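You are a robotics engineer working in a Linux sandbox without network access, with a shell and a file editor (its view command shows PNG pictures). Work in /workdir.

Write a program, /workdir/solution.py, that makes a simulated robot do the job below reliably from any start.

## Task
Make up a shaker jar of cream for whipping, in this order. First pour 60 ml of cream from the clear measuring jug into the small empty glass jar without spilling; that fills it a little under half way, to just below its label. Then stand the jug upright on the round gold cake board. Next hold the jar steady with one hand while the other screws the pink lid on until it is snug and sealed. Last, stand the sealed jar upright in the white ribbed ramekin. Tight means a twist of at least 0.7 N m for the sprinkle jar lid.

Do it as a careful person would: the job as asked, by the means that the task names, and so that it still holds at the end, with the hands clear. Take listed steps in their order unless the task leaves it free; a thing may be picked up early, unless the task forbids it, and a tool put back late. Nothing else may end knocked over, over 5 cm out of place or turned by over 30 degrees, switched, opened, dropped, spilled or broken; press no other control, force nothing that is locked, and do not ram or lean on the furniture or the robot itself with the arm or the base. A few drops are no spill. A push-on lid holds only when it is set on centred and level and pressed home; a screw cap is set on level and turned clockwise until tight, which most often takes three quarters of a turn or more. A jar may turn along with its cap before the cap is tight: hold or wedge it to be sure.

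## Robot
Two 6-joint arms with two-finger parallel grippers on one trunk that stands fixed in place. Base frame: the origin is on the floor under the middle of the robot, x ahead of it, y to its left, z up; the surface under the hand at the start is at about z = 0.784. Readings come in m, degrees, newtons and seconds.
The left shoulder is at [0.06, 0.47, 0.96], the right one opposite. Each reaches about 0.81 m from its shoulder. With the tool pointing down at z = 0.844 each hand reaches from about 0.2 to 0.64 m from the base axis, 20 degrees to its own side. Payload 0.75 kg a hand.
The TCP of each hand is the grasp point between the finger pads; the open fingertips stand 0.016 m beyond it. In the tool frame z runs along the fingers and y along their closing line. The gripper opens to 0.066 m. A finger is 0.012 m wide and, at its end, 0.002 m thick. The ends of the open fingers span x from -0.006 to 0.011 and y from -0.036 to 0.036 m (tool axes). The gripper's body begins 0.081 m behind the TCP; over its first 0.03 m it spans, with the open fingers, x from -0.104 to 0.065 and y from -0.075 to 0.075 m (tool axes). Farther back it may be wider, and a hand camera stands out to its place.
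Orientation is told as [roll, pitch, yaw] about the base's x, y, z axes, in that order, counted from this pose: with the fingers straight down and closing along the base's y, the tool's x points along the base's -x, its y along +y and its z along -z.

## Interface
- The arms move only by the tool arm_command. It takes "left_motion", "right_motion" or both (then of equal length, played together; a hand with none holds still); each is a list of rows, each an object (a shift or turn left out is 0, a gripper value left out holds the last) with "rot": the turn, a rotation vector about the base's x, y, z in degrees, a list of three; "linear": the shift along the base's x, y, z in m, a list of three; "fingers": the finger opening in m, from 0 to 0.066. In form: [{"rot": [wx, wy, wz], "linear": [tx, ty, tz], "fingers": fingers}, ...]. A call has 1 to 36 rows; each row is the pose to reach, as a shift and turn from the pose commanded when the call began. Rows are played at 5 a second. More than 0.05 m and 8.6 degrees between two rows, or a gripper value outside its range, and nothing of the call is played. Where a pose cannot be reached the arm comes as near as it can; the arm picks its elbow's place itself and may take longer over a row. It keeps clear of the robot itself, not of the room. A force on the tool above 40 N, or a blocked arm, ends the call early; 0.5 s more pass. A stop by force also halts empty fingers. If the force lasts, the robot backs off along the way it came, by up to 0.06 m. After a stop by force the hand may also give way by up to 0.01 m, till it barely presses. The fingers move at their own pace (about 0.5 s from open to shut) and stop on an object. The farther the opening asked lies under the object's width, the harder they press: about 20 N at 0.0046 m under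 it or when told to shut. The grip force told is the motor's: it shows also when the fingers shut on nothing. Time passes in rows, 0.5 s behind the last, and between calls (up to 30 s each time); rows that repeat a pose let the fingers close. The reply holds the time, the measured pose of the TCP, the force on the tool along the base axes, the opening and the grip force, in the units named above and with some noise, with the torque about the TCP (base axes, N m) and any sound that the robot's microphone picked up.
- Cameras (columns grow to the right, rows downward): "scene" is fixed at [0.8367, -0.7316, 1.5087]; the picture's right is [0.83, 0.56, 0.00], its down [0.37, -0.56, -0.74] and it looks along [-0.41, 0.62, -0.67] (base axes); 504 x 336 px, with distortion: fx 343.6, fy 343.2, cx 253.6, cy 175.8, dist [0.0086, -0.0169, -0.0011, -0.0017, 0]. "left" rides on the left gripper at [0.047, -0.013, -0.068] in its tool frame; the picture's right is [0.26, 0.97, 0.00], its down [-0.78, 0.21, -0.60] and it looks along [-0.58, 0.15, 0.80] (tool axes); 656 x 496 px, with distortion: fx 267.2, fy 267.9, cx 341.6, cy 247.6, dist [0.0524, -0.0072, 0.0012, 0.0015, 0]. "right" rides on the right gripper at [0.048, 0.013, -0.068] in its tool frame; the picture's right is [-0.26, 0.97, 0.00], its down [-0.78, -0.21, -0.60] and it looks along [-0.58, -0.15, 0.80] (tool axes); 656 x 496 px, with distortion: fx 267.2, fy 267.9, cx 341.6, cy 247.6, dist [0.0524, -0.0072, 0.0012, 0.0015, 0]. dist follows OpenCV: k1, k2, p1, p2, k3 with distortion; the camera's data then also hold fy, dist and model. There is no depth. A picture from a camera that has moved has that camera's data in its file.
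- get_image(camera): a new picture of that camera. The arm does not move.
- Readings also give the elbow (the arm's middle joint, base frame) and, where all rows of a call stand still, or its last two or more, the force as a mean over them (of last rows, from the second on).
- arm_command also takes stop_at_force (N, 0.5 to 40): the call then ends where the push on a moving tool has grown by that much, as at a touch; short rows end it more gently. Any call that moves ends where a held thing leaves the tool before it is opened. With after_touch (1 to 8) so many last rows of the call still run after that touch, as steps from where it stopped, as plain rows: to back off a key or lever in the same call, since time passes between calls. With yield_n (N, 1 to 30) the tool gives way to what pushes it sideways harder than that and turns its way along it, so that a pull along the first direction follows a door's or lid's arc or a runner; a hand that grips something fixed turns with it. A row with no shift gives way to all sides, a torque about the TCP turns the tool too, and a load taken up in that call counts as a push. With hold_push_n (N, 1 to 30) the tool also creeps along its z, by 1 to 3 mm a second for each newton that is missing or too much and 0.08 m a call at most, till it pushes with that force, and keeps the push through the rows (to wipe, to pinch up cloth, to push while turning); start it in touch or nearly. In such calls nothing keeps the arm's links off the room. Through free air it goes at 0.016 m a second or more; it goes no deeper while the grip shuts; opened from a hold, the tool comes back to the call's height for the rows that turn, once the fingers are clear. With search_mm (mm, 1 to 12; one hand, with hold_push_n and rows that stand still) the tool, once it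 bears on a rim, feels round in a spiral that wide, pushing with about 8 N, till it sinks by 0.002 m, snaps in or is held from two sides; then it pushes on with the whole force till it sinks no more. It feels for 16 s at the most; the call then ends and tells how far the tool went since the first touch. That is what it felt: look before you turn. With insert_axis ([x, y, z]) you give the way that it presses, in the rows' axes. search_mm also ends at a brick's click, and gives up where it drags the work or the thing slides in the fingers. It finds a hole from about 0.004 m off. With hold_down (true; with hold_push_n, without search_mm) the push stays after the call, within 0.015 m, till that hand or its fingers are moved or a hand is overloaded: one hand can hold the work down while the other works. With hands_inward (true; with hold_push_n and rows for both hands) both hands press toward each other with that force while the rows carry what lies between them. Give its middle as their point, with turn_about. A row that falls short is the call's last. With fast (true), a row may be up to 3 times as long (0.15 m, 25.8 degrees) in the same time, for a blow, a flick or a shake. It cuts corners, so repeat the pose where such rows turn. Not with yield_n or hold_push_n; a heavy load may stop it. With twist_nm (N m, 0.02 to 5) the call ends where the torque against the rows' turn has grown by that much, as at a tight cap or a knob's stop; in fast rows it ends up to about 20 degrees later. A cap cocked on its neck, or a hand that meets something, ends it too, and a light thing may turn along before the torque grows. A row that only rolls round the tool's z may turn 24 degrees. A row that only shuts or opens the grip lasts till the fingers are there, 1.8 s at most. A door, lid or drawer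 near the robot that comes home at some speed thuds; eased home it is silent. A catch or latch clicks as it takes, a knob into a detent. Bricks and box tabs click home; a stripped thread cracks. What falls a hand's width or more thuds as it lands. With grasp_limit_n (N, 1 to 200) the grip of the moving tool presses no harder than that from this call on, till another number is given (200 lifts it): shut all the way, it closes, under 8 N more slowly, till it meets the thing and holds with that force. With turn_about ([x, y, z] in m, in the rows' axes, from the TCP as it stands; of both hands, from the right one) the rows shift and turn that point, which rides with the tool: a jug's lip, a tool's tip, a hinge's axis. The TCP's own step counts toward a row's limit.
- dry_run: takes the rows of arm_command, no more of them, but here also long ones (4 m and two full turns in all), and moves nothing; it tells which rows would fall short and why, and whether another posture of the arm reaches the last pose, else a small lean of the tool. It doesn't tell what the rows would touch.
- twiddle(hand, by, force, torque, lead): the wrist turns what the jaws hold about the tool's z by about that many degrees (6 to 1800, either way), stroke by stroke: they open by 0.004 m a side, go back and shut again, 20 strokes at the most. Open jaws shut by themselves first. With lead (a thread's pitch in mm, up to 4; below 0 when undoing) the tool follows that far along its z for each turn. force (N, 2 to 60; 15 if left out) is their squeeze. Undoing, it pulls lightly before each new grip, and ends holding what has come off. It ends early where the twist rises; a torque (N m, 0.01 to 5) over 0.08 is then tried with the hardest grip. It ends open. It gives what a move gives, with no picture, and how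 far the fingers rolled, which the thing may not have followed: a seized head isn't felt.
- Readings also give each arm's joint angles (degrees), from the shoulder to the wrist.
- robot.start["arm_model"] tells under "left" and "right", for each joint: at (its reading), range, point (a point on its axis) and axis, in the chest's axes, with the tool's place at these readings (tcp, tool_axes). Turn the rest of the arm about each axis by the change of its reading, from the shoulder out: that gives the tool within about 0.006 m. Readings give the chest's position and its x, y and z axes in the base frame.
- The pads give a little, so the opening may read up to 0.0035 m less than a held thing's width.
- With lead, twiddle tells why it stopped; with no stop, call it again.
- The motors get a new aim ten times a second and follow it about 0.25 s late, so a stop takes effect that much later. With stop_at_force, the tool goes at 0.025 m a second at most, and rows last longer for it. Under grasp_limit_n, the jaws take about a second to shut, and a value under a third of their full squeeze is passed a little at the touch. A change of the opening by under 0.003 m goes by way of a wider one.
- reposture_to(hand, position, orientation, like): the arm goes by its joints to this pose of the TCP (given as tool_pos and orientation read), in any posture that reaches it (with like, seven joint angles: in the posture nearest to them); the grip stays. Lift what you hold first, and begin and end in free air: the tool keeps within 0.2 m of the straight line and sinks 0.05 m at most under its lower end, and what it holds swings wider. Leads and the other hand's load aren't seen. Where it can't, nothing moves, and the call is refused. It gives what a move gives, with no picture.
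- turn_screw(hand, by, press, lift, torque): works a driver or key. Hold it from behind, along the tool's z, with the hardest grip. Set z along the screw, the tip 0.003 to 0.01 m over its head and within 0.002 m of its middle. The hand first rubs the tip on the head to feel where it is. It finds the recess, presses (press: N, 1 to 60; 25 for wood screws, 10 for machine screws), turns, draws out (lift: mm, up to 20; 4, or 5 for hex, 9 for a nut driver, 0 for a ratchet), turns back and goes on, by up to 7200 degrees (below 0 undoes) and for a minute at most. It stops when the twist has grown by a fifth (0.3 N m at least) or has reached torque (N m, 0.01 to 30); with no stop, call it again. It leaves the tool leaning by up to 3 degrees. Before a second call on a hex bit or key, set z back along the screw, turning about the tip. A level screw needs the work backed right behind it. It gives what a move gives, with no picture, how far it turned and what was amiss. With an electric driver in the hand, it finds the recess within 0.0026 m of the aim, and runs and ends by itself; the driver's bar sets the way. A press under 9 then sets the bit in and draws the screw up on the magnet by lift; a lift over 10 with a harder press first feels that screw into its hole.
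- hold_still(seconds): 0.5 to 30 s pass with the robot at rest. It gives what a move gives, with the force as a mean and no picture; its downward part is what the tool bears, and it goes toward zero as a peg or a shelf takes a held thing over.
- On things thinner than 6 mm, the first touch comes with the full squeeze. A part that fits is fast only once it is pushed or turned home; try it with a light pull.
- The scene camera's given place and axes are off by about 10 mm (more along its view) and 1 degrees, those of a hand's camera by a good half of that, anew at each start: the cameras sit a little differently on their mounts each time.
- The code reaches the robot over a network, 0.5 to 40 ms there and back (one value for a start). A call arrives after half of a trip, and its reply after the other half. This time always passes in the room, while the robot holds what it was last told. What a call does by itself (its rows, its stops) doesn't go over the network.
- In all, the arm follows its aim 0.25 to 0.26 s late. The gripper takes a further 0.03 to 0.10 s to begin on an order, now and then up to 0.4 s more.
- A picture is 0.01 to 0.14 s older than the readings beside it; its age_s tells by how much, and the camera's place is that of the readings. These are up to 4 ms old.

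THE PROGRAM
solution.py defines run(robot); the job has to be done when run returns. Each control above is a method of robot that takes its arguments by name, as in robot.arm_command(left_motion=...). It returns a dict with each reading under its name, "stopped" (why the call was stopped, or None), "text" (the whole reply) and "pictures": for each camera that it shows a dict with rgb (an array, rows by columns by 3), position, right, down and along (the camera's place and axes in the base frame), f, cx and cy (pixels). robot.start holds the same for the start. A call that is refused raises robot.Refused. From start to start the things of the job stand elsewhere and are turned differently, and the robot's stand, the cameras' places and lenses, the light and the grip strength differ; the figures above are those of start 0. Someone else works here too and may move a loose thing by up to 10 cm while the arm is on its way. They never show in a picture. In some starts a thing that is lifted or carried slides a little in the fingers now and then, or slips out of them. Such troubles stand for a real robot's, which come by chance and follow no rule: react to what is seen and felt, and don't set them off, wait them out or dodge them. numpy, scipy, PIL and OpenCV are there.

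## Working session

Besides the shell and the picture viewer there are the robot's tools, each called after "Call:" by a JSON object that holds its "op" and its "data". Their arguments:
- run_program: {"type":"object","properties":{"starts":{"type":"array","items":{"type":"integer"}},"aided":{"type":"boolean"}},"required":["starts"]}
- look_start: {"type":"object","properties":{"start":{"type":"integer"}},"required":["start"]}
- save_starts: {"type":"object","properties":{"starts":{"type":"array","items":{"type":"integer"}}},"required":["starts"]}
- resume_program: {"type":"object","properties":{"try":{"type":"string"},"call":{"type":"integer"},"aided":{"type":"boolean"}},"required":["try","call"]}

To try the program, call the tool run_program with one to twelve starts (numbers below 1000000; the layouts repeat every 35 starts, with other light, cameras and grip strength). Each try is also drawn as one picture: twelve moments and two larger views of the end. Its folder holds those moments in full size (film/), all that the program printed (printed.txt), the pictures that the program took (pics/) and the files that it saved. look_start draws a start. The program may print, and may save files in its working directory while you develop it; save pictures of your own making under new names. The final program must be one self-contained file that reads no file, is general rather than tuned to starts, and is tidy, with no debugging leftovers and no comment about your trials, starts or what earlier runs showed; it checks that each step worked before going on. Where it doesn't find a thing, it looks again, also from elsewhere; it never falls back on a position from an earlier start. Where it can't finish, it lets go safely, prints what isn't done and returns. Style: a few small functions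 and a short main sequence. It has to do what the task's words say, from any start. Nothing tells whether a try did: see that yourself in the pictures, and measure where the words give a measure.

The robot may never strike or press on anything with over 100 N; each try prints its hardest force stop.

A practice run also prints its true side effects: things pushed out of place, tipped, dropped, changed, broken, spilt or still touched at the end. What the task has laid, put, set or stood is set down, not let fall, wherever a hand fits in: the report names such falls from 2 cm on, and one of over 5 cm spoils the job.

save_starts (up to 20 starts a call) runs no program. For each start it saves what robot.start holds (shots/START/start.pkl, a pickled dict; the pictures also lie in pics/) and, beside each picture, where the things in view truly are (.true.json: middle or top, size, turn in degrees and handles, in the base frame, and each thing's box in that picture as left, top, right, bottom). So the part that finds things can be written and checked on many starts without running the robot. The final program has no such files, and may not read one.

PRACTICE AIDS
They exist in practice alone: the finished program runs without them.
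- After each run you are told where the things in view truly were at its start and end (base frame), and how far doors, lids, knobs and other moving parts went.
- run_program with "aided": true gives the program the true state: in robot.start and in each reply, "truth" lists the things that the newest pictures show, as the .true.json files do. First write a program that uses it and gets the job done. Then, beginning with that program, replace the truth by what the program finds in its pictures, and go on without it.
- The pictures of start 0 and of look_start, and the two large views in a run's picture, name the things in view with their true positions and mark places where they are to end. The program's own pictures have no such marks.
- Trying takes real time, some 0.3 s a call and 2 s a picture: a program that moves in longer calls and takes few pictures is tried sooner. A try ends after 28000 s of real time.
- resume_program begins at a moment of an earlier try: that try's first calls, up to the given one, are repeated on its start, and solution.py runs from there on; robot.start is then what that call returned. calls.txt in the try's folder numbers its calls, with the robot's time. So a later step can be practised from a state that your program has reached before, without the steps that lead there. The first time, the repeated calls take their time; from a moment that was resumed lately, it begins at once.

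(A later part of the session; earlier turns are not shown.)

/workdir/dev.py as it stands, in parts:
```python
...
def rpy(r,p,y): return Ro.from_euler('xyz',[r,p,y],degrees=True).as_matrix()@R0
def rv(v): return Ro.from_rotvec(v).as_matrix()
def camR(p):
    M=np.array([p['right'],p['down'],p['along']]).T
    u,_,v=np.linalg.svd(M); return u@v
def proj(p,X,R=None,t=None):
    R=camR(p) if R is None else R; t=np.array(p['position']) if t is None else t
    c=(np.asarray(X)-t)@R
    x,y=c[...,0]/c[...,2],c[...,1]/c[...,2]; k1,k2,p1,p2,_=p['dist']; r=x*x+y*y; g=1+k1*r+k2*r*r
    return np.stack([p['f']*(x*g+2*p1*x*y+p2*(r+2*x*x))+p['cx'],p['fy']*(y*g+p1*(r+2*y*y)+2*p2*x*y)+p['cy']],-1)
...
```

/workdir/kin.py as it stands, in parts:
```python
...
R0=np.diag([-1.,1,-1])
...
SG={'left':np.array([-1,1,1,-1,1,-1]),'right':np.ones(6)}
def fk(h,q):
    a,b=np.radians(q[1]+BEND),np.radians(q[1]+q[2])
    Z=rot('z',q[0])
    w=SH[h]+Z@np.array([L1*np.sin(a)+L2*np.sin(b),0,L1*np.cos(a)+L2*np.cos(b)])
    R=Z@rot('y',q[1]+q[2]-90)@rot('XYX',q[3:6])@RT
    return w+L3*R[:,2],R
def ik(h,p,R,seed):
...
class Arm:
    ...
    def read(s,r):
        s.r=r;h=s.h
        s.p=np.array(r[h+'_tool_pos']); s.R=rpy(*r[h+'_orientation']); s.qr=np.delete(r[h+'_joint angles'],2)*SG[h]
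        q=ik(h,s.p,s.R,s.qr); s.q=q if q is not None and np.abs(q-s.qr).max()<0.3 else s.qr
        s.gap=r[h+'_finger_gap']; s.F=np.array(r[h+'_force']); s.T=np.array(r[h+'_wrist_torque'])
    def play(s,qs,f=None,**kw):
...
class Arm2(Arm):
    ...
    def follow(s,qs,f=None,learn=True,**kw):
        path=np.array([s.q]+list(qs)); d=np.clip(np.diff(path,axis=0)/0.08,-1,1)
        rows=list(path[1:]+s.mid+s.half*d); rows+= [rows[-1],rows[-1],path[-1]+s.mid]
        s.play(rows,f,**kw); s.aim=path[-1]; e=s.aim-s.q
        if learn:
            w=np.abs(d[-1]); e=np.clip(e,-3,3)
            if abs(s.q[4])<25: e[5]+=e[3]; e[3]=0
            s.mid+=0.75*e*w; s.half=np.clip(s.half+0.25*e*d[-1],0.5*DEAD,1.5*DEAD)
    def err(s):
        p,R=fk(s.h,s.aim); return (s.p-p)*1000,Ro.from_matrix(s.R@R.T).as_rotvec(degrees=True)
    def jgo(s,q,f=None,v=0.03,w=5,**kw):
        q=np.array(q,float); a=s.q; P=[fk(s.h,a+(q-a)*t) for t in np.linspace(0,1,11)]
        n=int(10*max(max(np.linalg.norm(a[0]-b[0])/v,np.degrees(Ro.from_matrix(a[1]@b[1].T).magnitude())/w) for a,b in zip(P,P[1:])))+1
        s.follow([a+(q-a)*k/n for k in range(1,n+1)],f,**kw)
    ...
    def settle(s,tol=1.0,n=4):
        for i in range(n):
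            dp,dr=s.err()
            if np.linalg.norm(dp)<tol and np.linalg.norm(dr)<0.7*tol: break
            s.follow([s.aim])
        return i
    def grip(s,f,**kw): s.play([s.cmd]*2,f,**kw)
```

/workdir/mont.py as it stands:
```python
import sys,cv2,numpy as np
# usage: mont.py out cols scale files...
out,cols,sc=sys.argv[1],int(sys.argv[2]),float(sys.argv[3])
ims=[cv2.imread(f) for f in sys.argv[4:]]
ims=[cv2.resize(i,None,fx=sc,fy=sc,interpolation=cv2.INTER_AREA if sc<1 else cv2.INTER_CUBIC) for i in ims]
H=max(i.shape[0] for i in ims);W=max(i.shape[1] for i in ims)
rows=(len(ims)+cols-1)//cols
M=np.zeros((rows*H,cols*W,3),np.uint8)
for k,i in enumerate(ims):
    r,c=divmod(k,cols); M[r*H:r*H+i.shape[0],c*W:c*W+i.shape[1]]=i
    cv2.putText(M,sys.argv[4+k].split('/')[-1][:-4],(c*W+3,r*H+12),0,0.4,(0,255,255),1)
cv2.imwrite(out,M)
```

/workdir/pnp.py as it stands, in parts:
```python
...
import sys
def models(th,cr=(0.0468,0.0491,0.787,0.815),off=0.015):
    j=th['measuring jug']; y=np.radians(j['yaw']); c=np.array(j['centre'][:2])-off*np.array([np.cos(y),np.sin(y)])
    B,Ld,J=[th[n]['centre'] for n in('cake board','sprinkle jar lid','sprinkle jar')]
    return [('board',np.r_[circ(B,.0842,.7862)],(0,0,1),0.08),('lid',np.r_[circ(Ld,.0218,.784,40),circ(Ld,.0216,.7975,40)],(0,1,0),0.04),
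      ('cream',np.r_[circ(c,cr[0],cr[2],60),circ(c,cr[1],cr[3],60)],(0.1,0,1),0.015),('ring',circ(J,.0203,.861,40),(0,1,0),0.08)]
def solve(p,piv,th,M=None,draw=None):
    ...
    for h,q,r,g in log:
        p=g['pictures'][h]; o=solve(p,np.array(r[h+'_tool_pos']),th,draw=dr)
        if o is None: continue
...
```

```bash
cd /workdir; cat > kfit2.py <<'E'
from dev import *
from kin import fk,SG,ik
import sys
def campose(h,x,q,p):
    p0,Ra=fk(h,q); p1,Rb=fk(h,q+x[6:12]); Dq=Rb@Ra.T
    return Dq@camR(p)@rv(np.radians(x[:3])),p1+Dq@(p['position']-p0)+(Rb@x[3:6]+x[12:15])/1000
if __name__=='__main__':
 for run in sys.argv[1:]:
  th,out=pickle.load(open(f'tmp/pnp_{run}.pkl','rb')); cal={}
  for hh in('left','right'):
    O=[o for o in out if o[0]==hh and np.abs(o[3][3:]).max()<0.04 and o[4]<0.5]
    pre=[(np.delete(r[h+'_joint angles'],2)*SG[h],p,[np.concatenate(a)[::2] for a in zip(*D)]) for h,r,p,x,_,D in O]
    f=lambda x:np.concatenate([((proj(p,X,*campose(hh,x,q,p))-e)*n).sum(1) for q,p,(X,e,n) in pre]+[x/np.r_[[.3]*3,[10]*3,[5]*6,[10]*3]])
    r=least_squares(f,np.zeros(15)); r=least_squares(f,r.x,loss='soft_l1',f_scale=.4); cal[hh]=r.x; print(run,hh,np.median(np.abs(r.fun)).round(2),r.x.round(1))
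  pickle.dump(cal,open(f'tmp/cal_{run.split("start")[1]}.pkl','wb'))
E
sed -i 's/cr=(0.0468,0.0491,0.787,0.815),off=0.015/cr=(0.0485,0.0503,0.787,0.814),off=0.0147/; s/circ(J,.0203,.861,40)/circ(J,.0204,.8595,40)/' pnp.py; python3 pnp.py 007_start16 007_start22 007_start41 >/dev/null; python3 kfit2.py 007_start16 007_start22 007_start41
cat > solution.py <<'E'
import sys; sys.path.insert(0,'/workdir')
from kin import *
import dev, pickle, cv2
np.set_printoptions(suppress=True,linewidth=200,precision=2)
def run(robot):
    sys.stdout=open('o.txt','w',buffering=1); s=robot.start; log=[]
    A={h:Arm2(robot,h) for h in('left','right')}
    def go(h,p,e,pic=True,f=None):
        a=A[h]; q=ik(h,p,rpy(*e),a.q); print(h,p,e,q)
        if q is None: return
        a.jgo(q,f)
        if pic: shot(h)
    def shot(h):
        r=robot.hold_still(seconds=0.5); g=robot.get_image(camera=h); log.append((h,None,r,g))
    go('left',[0.26,0.12,1.08],(0,0,-60),False)
    go('right',[0.41,-0.24,1.03],(0,0,36))
    go('right',[0.41,-0.24,0.98],(0,0,36))
    go('right',[0.36,-0.275,0.97],(0,0,36))
    go('right',[0.43,-0.25,1.0],(0,0,126))
    go('right',[0.47,-0.36,0.99],(0,-20,126))
    go('right',[0.475,-0.36,0.9],(0,-30,126))
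    go('right',[0.46,-0.34,0.85],(0,-35,126))
    go('right',[0.41,-0.34,0.9],(0,-30,126))
    go('right',[0.47,-0.36,0.99],(0,-20,126),False)
    go('right',[0.42,-0.06,0.99],(0,0,60))
    go('right',[0.53,0.03,0.9],(0,-30,46))
    go('right',[0.55,0.05,0.88],(0,-35,46))
    go('right',[0.42,-0.06,0.99],(0,0,60),False)
    go('right',[0.3,-0.2,1.0],(0,0,0),False)
    go('left',[0.26,0.02,1.1],(0,-45,-80))
    go('right',[0.3,-0.2,1.0],(0,0,90),False); shot('left')
    go('right',[0.3,-0.2,1.0],(0,0,-90),False); shot('left')
    go('right',[0.3,-0.4,1.08],(0,0,0),False)
    go('left',[0.36,0.03,0.95],(0,0,-40))
    go('left',[0.40,0.015,0.91],(0,-5,-45))
    go('left',[0.37,0.03,0.88],(0,-15,-35))
    go('left',[0.37,0.03,0.83],(0,-25,-35))
    go('left',[0.39,0.017,0.83],(0,-25,-35))
    go('left',[0.37,0.03,0.88],(0,-15,-35),False)
    go('left',[0.39,0.105,0.85],(0,0,-35))
    go('left',[0.36,0.13,0.82],(0,-10,-35))
    go('left',[0.50,0.17,0.88],(0,-10,-33))
    go('left',[0.57,0.14,0.88],(0,-10,-33))
    go('left',[0.60,0.12,0.93],(0,-25,-33))
    pickle.dump((s,log),open('log.pkl','wb'))
E
```

```text
007_start16 left 0.27 [  0.2  -0.5  -0.1  -2.    3.6   2.    0.4  -0.3  -0.1  -1.6  -2.7   0.3 -10.8   2.7  -3.8]
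007_start16 right 0.21 [ -0.5   0.1   0.1  11.9   3.  -16.6   0.   -0.1  -0.2  -0.1   0.3   0.   -1.6   0.3  -3.2]
007_start22 left 0.22 [-0.6  0.  -0.3  4.8  1.2 -3.5  0.1 -0.4  0.2 -0.8 -1.  -4.3 -2.7  0.3 -1.3]
007_start22 right 0.21 [ 0.2  0.2  0.1  2.3 -3.3 -8.2 -0.   0.2 -0.4  0.2 -1.1 -0.2 -6.4 -1.6 -2.2]
007_start41 left 0.28 [ -0.4  -0.1  -0.   -5.5  -3.5   2.7   0.8  -0.1  -0.3  -2.8  -2.8  -3.8 -12.1   2.7  -3.1]
007_start41 right 0.27 [-0.3 -0.1 -0.1 -1.4  1.3  6.6 -0.9 -0.1 -0.3  2.8  0.7  0.4 -0.1 -2.3 -1.3]
```

Call:
{"op": "run_program", "data": {"starts": [16], "aided": true}}

```text
start 16: the program ran to its end; ended at 106 s after 76 calls; force stops 0; side effects: none; picture: runs/008_start16/film.png
truly, at the start (base frame, m): measuring jug middle [0.395, -0.252, 0.856], turned -144.0 degrees; sprinkle jar middle [0.424, -0.007, 0.83], turned -62.0 degrees; cake board middle [0.647, -0.226, 0.785], turned 84.0 degrees; ramekin middle [0.61, 0.111, 0.807], turned -103.0 degrees; sprinkle jar lid middle [0.4, 0.105, 0.791], turned -90.0 degrees; bundled apron middle [0.368, 0.452, 0.844], turned -82.0 degrees
truly, at the end (base frame, m): measuring jug middle [0.395, -0.252, 0.856], turned -144.0 degrees; sprinkle jar middle [0.424, -0.007, 0.83], turned -62.0 degrees; cake board middle [0.647, -0.226, 0.785], turned 84.0 degrees; ramekin middle [0.61, 0.111, 0.807], turned -103.0 degrees; candle cup middle [0.68, 0.005, 0.806], turned -90.0 degrees; sprinkle jar lid middle [0.4, 0.105, 0.791], turned -90.0 degrees; bundled apron middle [0.368, 0.452, 0.844], turned -82.0 degrees; bundled apron middle [0.37, 0.465, 0.806], turned -90.0 degrees
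```

```bash
cd /workdir; grep -E '!!|None' runs/008*/o.txt;  python3 mont.py tmp/a.png 5 0.46 $(ls runs/008*/pics/*_{left,right}.png | sort | tail -n +3)
```

```text
right [0.55, 0.05, 0.88] (0, -35, 46) None
```

View /workdir/tmp/a.png

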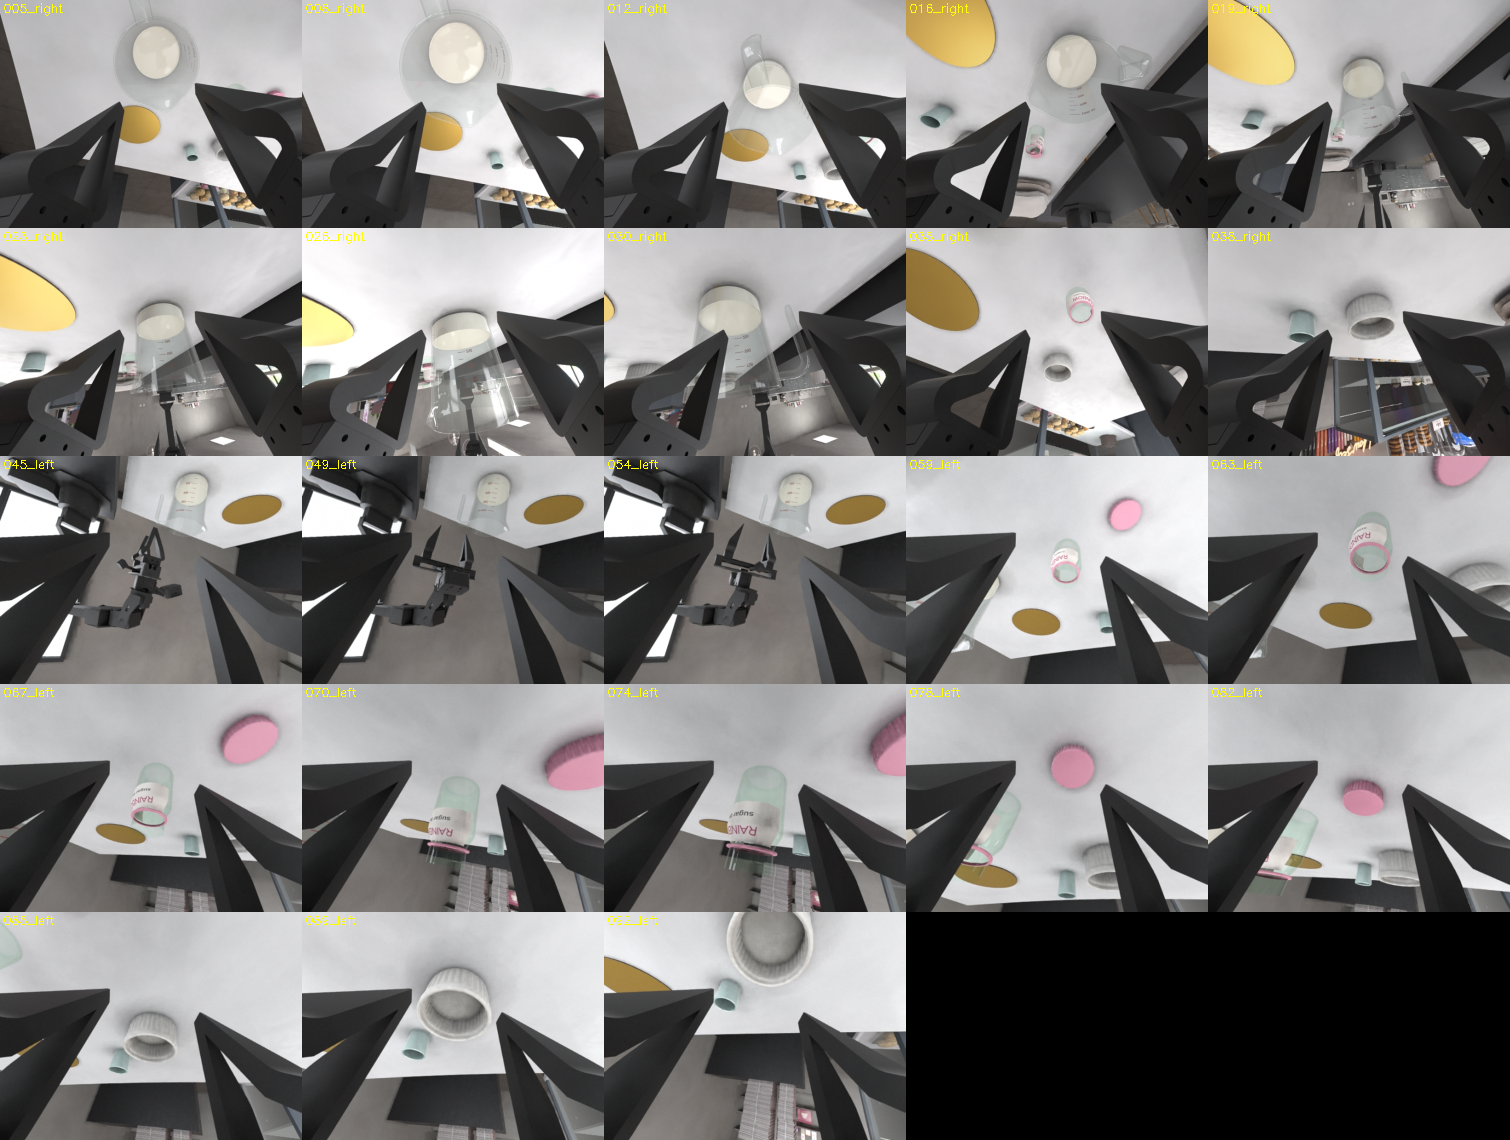

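```bash
cd /workdir; cat > rect.py <<'E'
from kfit2 import *
s,log=pickle.load(open('runs/008_start16/log.pkl','rb')); cal=pickle.load(open('tmp/cal_16.pkl','rb'))
def cam(i):
    h,_,r,g=log[i]; p=g['pictures'][h]; q=np.delete(r[h+'_joint angles'],2)*SG[h]; return (p,*campose(h,cal[h],q,p))
def tool(i,h):
    r=log[i][2]; q=np.delete(r[h+'_joint angles'],2)*SG[h]; p,R=fk(h,q+cal[h][6:12]); return p+cal[h][12:]/1000,R
def rect(i,o,u,v,ur,vr,sc=3.5,enh=True,step=10):
    p,R,t=cam(i); U,V=np.meshgrid(np.arange(ur[0],ur[1],1/sc),np.arange(vr[1],vr[0],-1/sc))
    uv=proj(p,np.array(o)+U[...,None]/1000*u+V[...,None]/1000*v,R,t).astype(np.float32)
    im=cv2.remap(p['rgb'][...,::-1].copy(),uv[...,0],uv[...,1],cv2.INTER_CUBIC).astype(np.float32)
    if enh: b=cv2.GaussianBlur(im,(0,0),15); im=b*0.5+64+(im-b)*4
    im=np.clip(im,0,255).astype(np.uint8)
    for a in range(-300,300,step):
        for b in range(-300,300,step):
            x,y=int((a-ur[0])*sc),int((vr[1]-b)*sc); cv2.circle(im,(x,y),2 if a%50==0 and b%50==0 else 1,(255,0,0) if a and b else (0,0,255),-1)
        if a%20==0:
            cv2.putText(im,str(a),(int((a-ur[0])*sc)-8,10),0,.35,(0,255,255)); cv2.putText(im,str(a),(0,int((vr[1]-a)*sc)+3),0,.35,(0,255,255))
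    return im
y=np.radians(-144); hd=np.array([np.cos(y),np.sin(y),0]); Z=np.array([0,0,1.]); sd=np.cross(Z,hd); J=np.array([.395,-.252,.784])-0.0147*hd
if __name__=='__main__':
    a=[rect(i,J+Z*.145,hd,sd,(-90,120),(-75,75)) for i in(0,1)]
    b=[rect(i,J,hd,Z,(-90,120),(-10,160)) for i in(5,7)]
    c=[rect(2,J+Z*.135,hd,sd,(-90,120),(-40,40)),rect(3,J+Z*.135,hd,sd,(-90,120),(-40,40))]
    cv2.imwrite('tmp/a.png',np.vstack([np.hstack(a),np.hstack(b),np.hstack(c)]))
    K=np.array([.424,-.007,.784])
    def side(i,K,ur,vr,sc,enh=False):
        d=K-cam(i)[2]; u=np.cross(d,Z); return rect(i,K,u/np.linalg.norm(u),Z,ur,vr,sc,enh)
    X,Y=np.eye(3)[:2]; Rm=np.array([.61,.111,.784])
    a=[side(17,K,(-50,50),(-15,105),5,True),rect(14,K+Z*.0755,X,Y,(-50,50),(-60,60),5,False),rect(22,Rm+Z*.046,X,Y,(-50,50),(-60,60),5,False)]
    b=[]
    for i,ax in((10,0),(11,1)):
        p,R=tool(i,'right'); im=rect(i,p,R[:,ax],-R[:,2],(-125,125),(-30,240),3,False); b.append(np.clip(im*2.,0,255).astype(np.uint8))
    cv2.imwrite('tmp/b.png',np.vstack([np.hstack(a),np.hstack(b)]))
E
python3 rect.py
```

```text
(no output)
```

View /workdir/tmp/a.png

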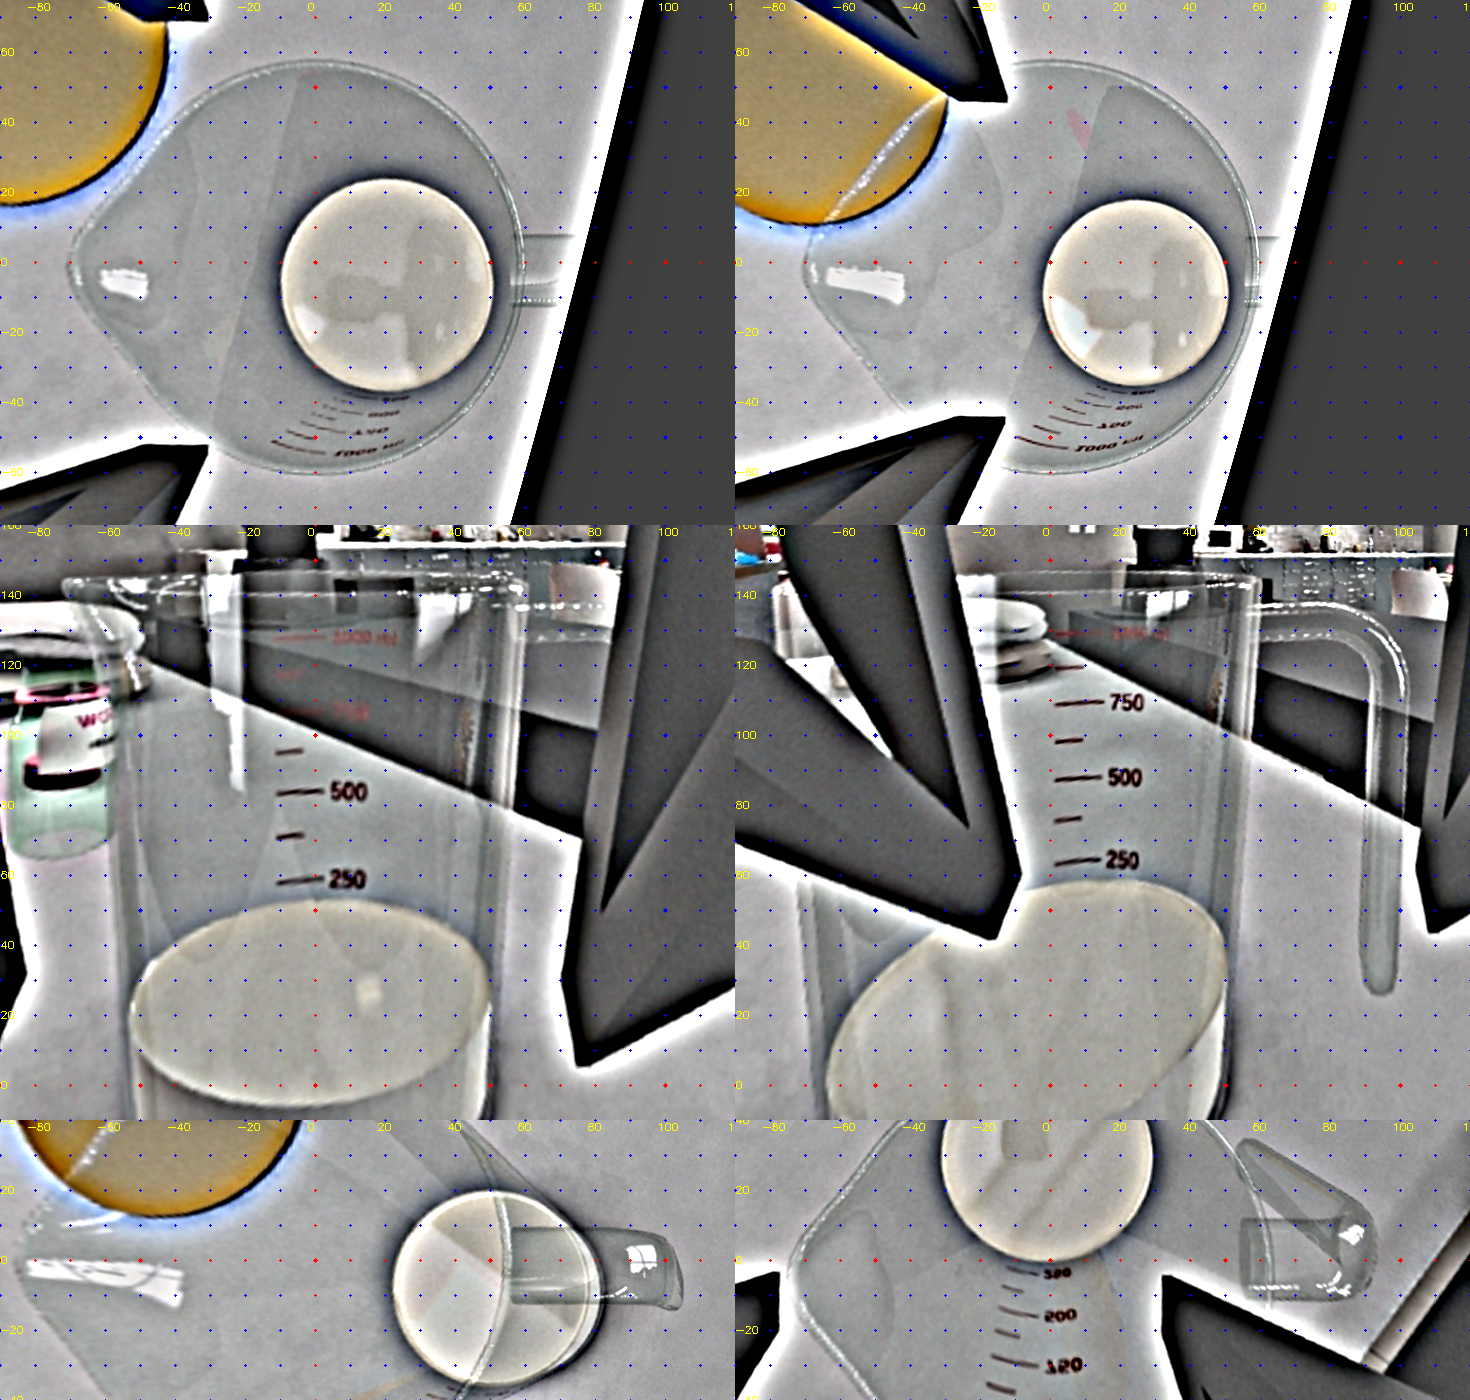

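View /workdir/tmp/b.png

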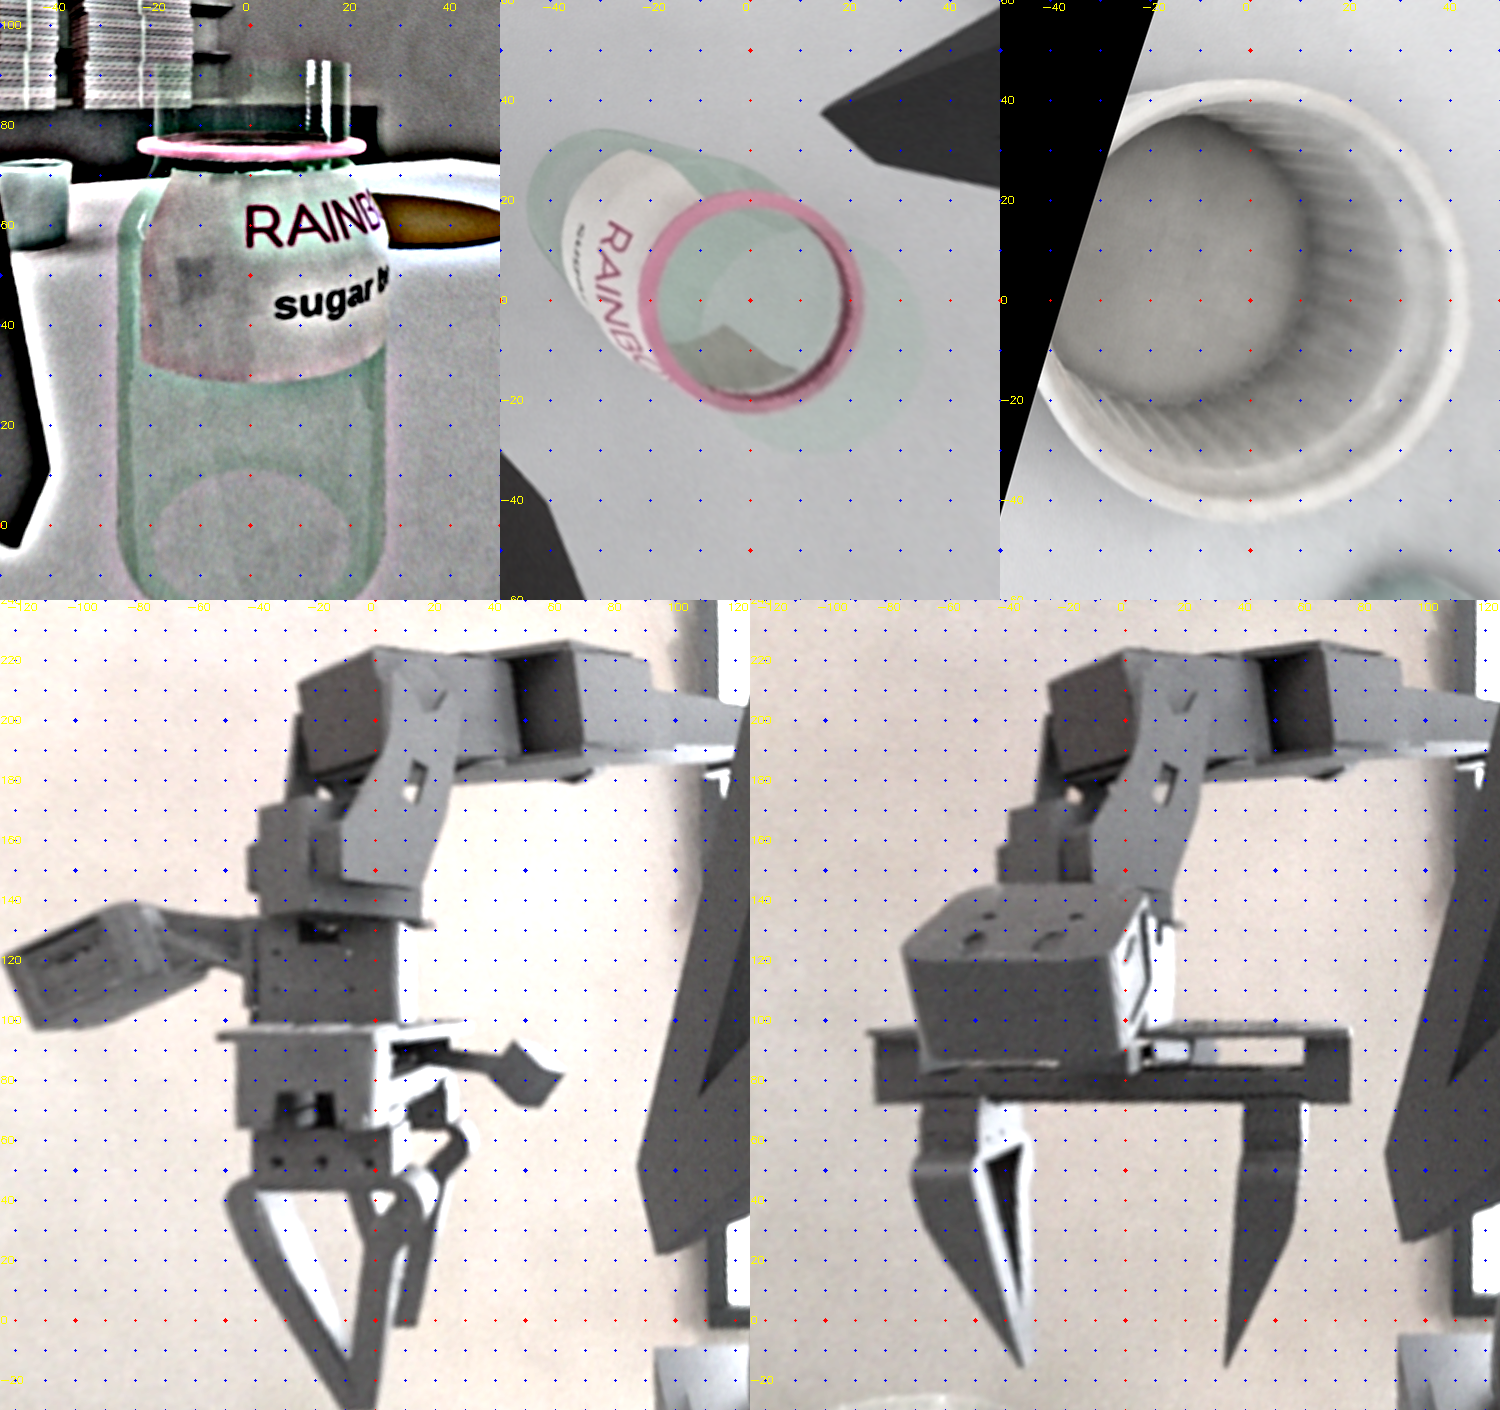

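```bash
cd /workdir; cat >> kin.py <<'E'

class Arm3(Arm2):
    """true-space wrapper"""
    def __init__(s,robot,h,cal):
        super().__init__(robot,h); s.off=cal[6:12]; s.shift=cal[12:15]/1000; s.mid=np.array([0,-1,-.35,0,0,0.])
    def toq(s,p,R,q): return ik(s.h,np.array(p)-s.shift,R,q+s.off)-s.off
    def true(s,q=None):
        p,R=fk(s.h,(s.q if q is None else q)+s.off); return p+s.shift,R
    def tposes(s,PR,f=None,**kw):
        qs=[];q=s.q
        for p,R in PR: q=s.toq(p,R,q); qs.append(q)
        s.follow(qs,f,**kw)
    def tl(s,p,R,f=None,v=0.02,w=4,**kw):
        p0,Rc=s.true(); d=np.array(p)-p0; a=Ro.from_matrix(R@Rc.T).as_rotvec()
        n=int(max(np.linalg.norm(d)/v,np.degrees(np.linalg.norm(a))/w))+1
        s.tposes([(p0+d*k/n,Ro.from_rotvec(a*k/n).as_matrix()@Rc) for k in range(1,n+1)],f,**kw)
    def tj(s,p,R,f=None): s.jgo(s.toq(p,R,s.q),f)
    def repo(s,q):
        p,R=fk(s.h,q); r=s.robot.reposture_to(hand=s.h,position=p.tolist(),orientation=Ro.from_matrix(R@R0).as_euler('xyz',degrees=True).tolist(),like=np.insert(q*SG[s.h],2,0).tolist())
        s.read(r); s.cmd=np.array(q); s.aim=s.cmd.copy()
E
cat > solution.py <<'E'
import sys; sys.path.insert(0,'/workdir')
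from kin import *
import pickle
np.set_printoptions(suppress=True,linewidth=200,precision=1)
def run(robot):
    cal=pickle.load(open('/workdir/tmp/cal_16.pkl','rb'))
    a=Arm3(robot,'right',cal['right']); l=Arm3(robot,'left',cal['left']); sys.stdout=open('o.txt','w',buffering=1)
    def th(n='measuring jug',r=None): return [t for t in (r or a.r)['truth'] if t['name']==n][0]
    def show(t): j=th(); print(t,a.r['clock'],*a.err(),'gap',a.gap,a.r['right_grip_force'],j['centre'],j['yaw'],'tilt',j['tilt'])
    robot.get_image(camera='scene'); a.repo(a.q)
    for pitch,r,z in ((0,0.078,0.121),(0,0.078,0.130),(12,0.073,0.121),(22,0.072,0.121),(22,0.072,0.112),(22,0.075,0.13),(35,0.074,0.125)):
        j=th(); yaw=j['yaw']; u=np.array([np.cos(np.radians(yaw)),np.sin(np.radians(yaw)),0]); c=np.array(j['centre'])-0.0147*u
        p=c+u*r; p[2]=z+0.784; R=rpy(0,-pitch,yaw+180)
        a.tl(p+[0,0,.05],R,0.05); a.settle(2,2)
        a.tl(p,R,v=0.01); show('at'); a.settle(); show('settled')
        a.grip(0,grasp_limit_n=200); show(f'GRIP {pitch} {r} {z}')
        a.tl(p+[0,0,0.018],R,v=0.005); show('lift'); a.settle(2); show('settled'); print(a.mid,a.half)
        for F in (24,16,11,7,4):
            a.play([a.cmd]*8,0,grasp_limit_n=F); show(f'   F{F}')
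            if th()['tilt']>7: break
        a.tl(p,R,v=0.005,learn=False); show('down')
        a.grip(0.05); show('open')
        a.tl(p+[0,0,.05],R)
E
```

```text
(no output)
```

Call:
{"op": "run_program", "data": {"starts": [16], "aided": true}}

```text
start 16: the program ran to its end; ended at 142 s after 88 calls; force stops 0; side effects: none; picture: runs/009_start16/film.png
truly, at the start (base frame, m): measuring jug middle [0.395, -0.252, 0.856], turned -144.0 degrees; sprinkle jar middle [0.424, -0.007, 0.83], turned -62.0 degrees; cake board middle [0.647, -0.226, 0.785], turned 84.0 degrees; ramekin middle [0.61, 0.111, 0.807], turned -103.0 degrees; sprinkle jar lid middle [0.4, 0.105, 0.791], turned -90.0 degrees; bundled apron middle [0.368, 0.452, 0.844], turned -82.0 degrees
truly, at the end (base frame, m): measuring jug middle [0.392, -0.262, 0.856], turned -144.0 degrees; sprinkle jar middle [0.424, -0.007, 0.83], turned -62.0 degrees; cake board middle [0.647, -0.226, 0.785], turned 84.0 degrees; ramekin middle [0.61, 0.111, 0.807], turned -103.0 degrees; sprinkle jar lid middle [0.4, 0.105, 0.791], turned -90.0 degrees; bundled apron middle [0.368, 0.452, 0.844], turned -82.0 degrees
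```

```bash
cd /workdir; grep -v -E '^(open|down)' runs/009*/o.txt
```

```text
at 9.1 [ 0.1 -1.5 -0.6] [0.  0.2 0. ] gap 0.0502 0.0 [0.395, -0.252, 0.856] -144.0 tilt 0
settled 11.8 [ 0.4  0.1 -0.3] [ 0.3 -0.   0. ] gap 0.0502 0.0 [0.395, -0.252, 0.856] -144.0 tilt 0
GRIP 0 0.078 0.121 12.9 [ 0.3  0.3 -0.2] [0.3 0.  0.1] gap 0.0175 33.2 [0.395, -0.252, 0.856] -144.0 tilt 0
lift 14.8 [-1.1 -0.5 -1.8] [-0.3  0.3  0.1] gap 0.0175 33.4 [0.392, -0.255, 0.869] -144.0 tilt 3
settled 16.2 [1.3 0.2 1.1] [ 0.2 -0.2 -0.3] gap 0.0175 32.7 [0.395, -0.254, 0.873] -144.0 tilt 2
[ 0.1 -1.2 -0.3  0.  -0.2  0.1] [0.1 1.2 0.4 0.1 0.4 0.2]
   F24 18.3 [1.2 0.1 1. ] [ 0.1 -0.1 -0.3] gap 0.0175 21.2 [0.391, -0.257, 0.867] -144.0 tilt 7
   F16 20.5 [ 1. -0.  1.] [ 0.1 -0.1 -0.3] gap 0.0179 16.1 [0.389, -0.259, 0.865] -144.0 tilt 9
at 30.5 [-0.2 -0.5 -0.1] [-0.1  0.1 -0.2] gap 0.0505 0.1 [0.396, -0.252, 0.856] -144.0 tilt 0
settled 30.5 [-0.2 -0.5 -0.1] [-0.1  0.1 -0.2] gap 0.0505 0.1 [0.396, -0.252, 0.856] -144.0 tilt 0
GRIP 0 0.078 0.13 31.7 [-0.5 -0.6  0. ] [-0.2  0.1 -0.1] gap 0.0194 32.9 [0.396, -0.253, 0.856] -144.0 tilt 0
lift 33.6 [-1.6 -1.1 -2.3] [-0.5  0.7 -0.1] gap 0.0194 33.6 [0.391, -0.257, 0.866] -144.0 tilt 5
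settled 34.9 [0.5 0.4 1.6] [ 0.2 -0.4 -0.1] gap 0.0194 32.9 [0.394, -0.255, 0.87] -144.0 tilt 4
[-0.1 -1.  -0.5  0.  -0.1 -0.1] [0.1 1.2 0.5 0.2 0.3 0.2]
   F24 37.1 [0.7 0.4 1.7] [ 0.2 -0.4 -0.1] gap 0.0194 20.6 [0.39, -0.258, 0.865] -144.0 tilt 9
at 45.9 [-0.1 -1.5 -1. ] [-0.3  0.3 -0.2] gap 0.0502 0.0 [0.397, -0.253, 0.856] -144.0 tilt 0
settled 51.2 [ 0.8 -0.5  0.5] [-0.  -0.1 -0. ] gap 0.0502 0.0 [0.397, -0.253, 0.856] -144.0 tilt 0
GRIP 12 0.073 0.121 52.4 [ 0.9 -0.7  0.5] [-0.  -0.1  0.1] gap 0.0175 32.8 [0.397, -0.254, 0.856] -143.0 tilt 0
lift 54.3 [-0.5 -0.3 -1.7] [-0.1  0.6 -0.3] gap 0.0171 32.9 [0.395, -0.254, 0.871] -144.0 tilt 1
settled 54.3 [-0.5 -0.3 -1.7] [-0.1  0.6 -0.3] gap 0.0171 32.9 [0.395, -0.254, 0.871] -144.0 tilt 1
[ 0.1 -1.1 -0.4  0.1 -0.4  0.1] [0.2 1.1 0.6 0.2 0.2 0.2]
   F24 56.5 [-0.   0.  -1.3] [ 0.1  0.4 -0.2] gap 0.0171 19.8 [0.388, -0.259, 0.865] -144.0 tilt 9
at 65.2 [-1.5  1.4 -1.9] [-0.2  0.3  0.1] gap 0.0502 0.2 [0.396, -0.254, 0.856] -144.0 tilt 0
settled 70.5 [-1.5 -1.3 -0.7] [-0.1  0.5  0.1] gap 0.0502 0.1 [0.396, -0.254, 0.856] -144.0 tilt 0
GRIP 22 0.072 0.121 71.7 [-1.4 -1.1 -0.6] [-0.1  0.5  0.3] gap 0.0171 32.4 [0.396, -0.255, 0.856] -144.0 tilt 0
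lift 73.6 [ 0.5  0.  -2.6] [-0.3  0.3 -0. ] gap 0.0167 32.6 [0.39, -0.26, 0.865] -144.0 tilt 9
settled 75.0 [-0.4  0.4  0.4] [ 0.2 -0.1  0. ] gap 0.0167 32.8 [0.387, -0.26, 0.867] -144.0 tilt 11
[ 0.1 -1.1 -0.5 -0.2 -0.2  0.4] [0.1 1.  0.4 0.1 0.2 0.2]
   F24 77.2 [-0.5 -0.1  0.4] [ 0.2  0.1 -0.2] gap 0.0171 20.8 [0.387, -0.261, 0.867] -144.0 tilt 11
at 86.1 [ 0.5  1.3 -1.3] [ 0.   0.  -0.2] gap 0.0502 0.0 [0.397, -0.256, 0.856] -144.0 tilt 0
settled 90.1 [-0.5 -0.7  0.1] [-0.1  0.1  0. ] gap 0.0502 0.1 [0.397, -0.256, 0.856] -144.0 tilt 0
GRIP 22 0.072 0.112 91.4 [-0.2 -0.4  0.3] [-0.2 -0.1  0.2] gap 0.0156 32.6 [0.397, -0.257, 0.856] -143.0 tilt 0
lift 93.4 [-1.6 -1.  -3.7] [-0.1  0.6 -0.2] gap 0.0156 33.2 [0.389, -0.262, 0.864] -144.0 tilt 8
settled 94.7 [0.7 0.4 1.3] [-0.1  0.1 -0.2] gap 0.0156 33.0 [0.388, -0.264, 0.867] -144.0 tilt 11
[ 0.  -1.3 -0.2  0.1 -0.3 -0.1] [0.1 0.9 0.4 0.2 0.2 0.2]
   F24 96.8 [1.1 0.7 1.8] [-0.   0.  -0.2] gap 0.0156 19.9 [0.388, -0.263, 0.867] -144.0 tilt 11
at 105.1 [-0.3  0.3  1.6] [-0.  -0.2 -0.1] gap 0.0498 0.0 [0.395, -0.258, 0.856] -144.0 tilt 0
settled 110.5 [ 0.1 -0.1  0.4] [-0.  -0.1 -0. ] gap 0.0498 0.1 [0.395, -0.258, 0.856] -144.0 tilt 0
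GRIP 22 0.075 0.13 111.6 [0.  0.1 0.5] [-0.1 -0.   0.1] gap 0.0194 33.1 [0.396, -0.258, 0.856] -144.0 tilt 0
lift 113.6 [ 0.7  0.7 -3.2] [-0.5  0.6  0.1] gap 0.019 32.7 [0.389, -0.262, 0.864] -143.0 tilt 8
settled 114.9 [-1.  -0.2  0.1] [ 0.1 -0.1  0.3] gap 0.019 32.9 [0.386, -0.264, 0.866] -143.0 tilt 10
[ 0.1 -1.1 -0.5 -0.1 -0.2  0.1] [0.1 0.9 0.5 0.1 0.3 0.2]
   F24 117.0 [-1.2 -0.5  0.3] [0.1 0.  0.3] gap 0.0194 20.4 [0.386, -0.264, 0.866] -143.0 tilt 10
at 127.6 [-1.7 -1.5 -0.7] [-0.2  0.3 -0.1] gap 0.0502 0.1 [0.393, -0.259, 0.856] -144.0 tilt 0
settled 130.2 [-0.6 -0.5 -0.3] [-0.4  0.   0.4] gap 0.0502 0.0 [0.393, -0.259, 0.856] -144.0 tilt 0
GRIP 35 0.074 0.125 131.4 [-0.6 -0.7 -0.3] [-0.4  0.1 -0.1] gap 0.0182 33.2 [0.393, -0.26, 0.856] -144.0 tilt 0
lift 133.3 [-1.  -1.  -4.1] [-0.3  0.9 -0.3] gap 0.0182 33.0 [0.386, -0.265, 0.864] -144.0 tilt 8
settled 134.7 [-0.3  0.4  0.5] [ 0.  -0.1 -0. ] gap 0.0182 32.8 [0.384, -0.266, 0.866] -144.0 tilt 10
[-0.3 -1.  -0.3  0.4 -0.4 -0.5] [0.1 0.8 0.4 0.1 0.2 0.2]
   F24 136.8 [-0.3  0.1  0.6] [ 0.  -0.1  0.1] gap 0.0182 20.7 [0.384, -0.266, 0.866] -144.0 tilt 10
```

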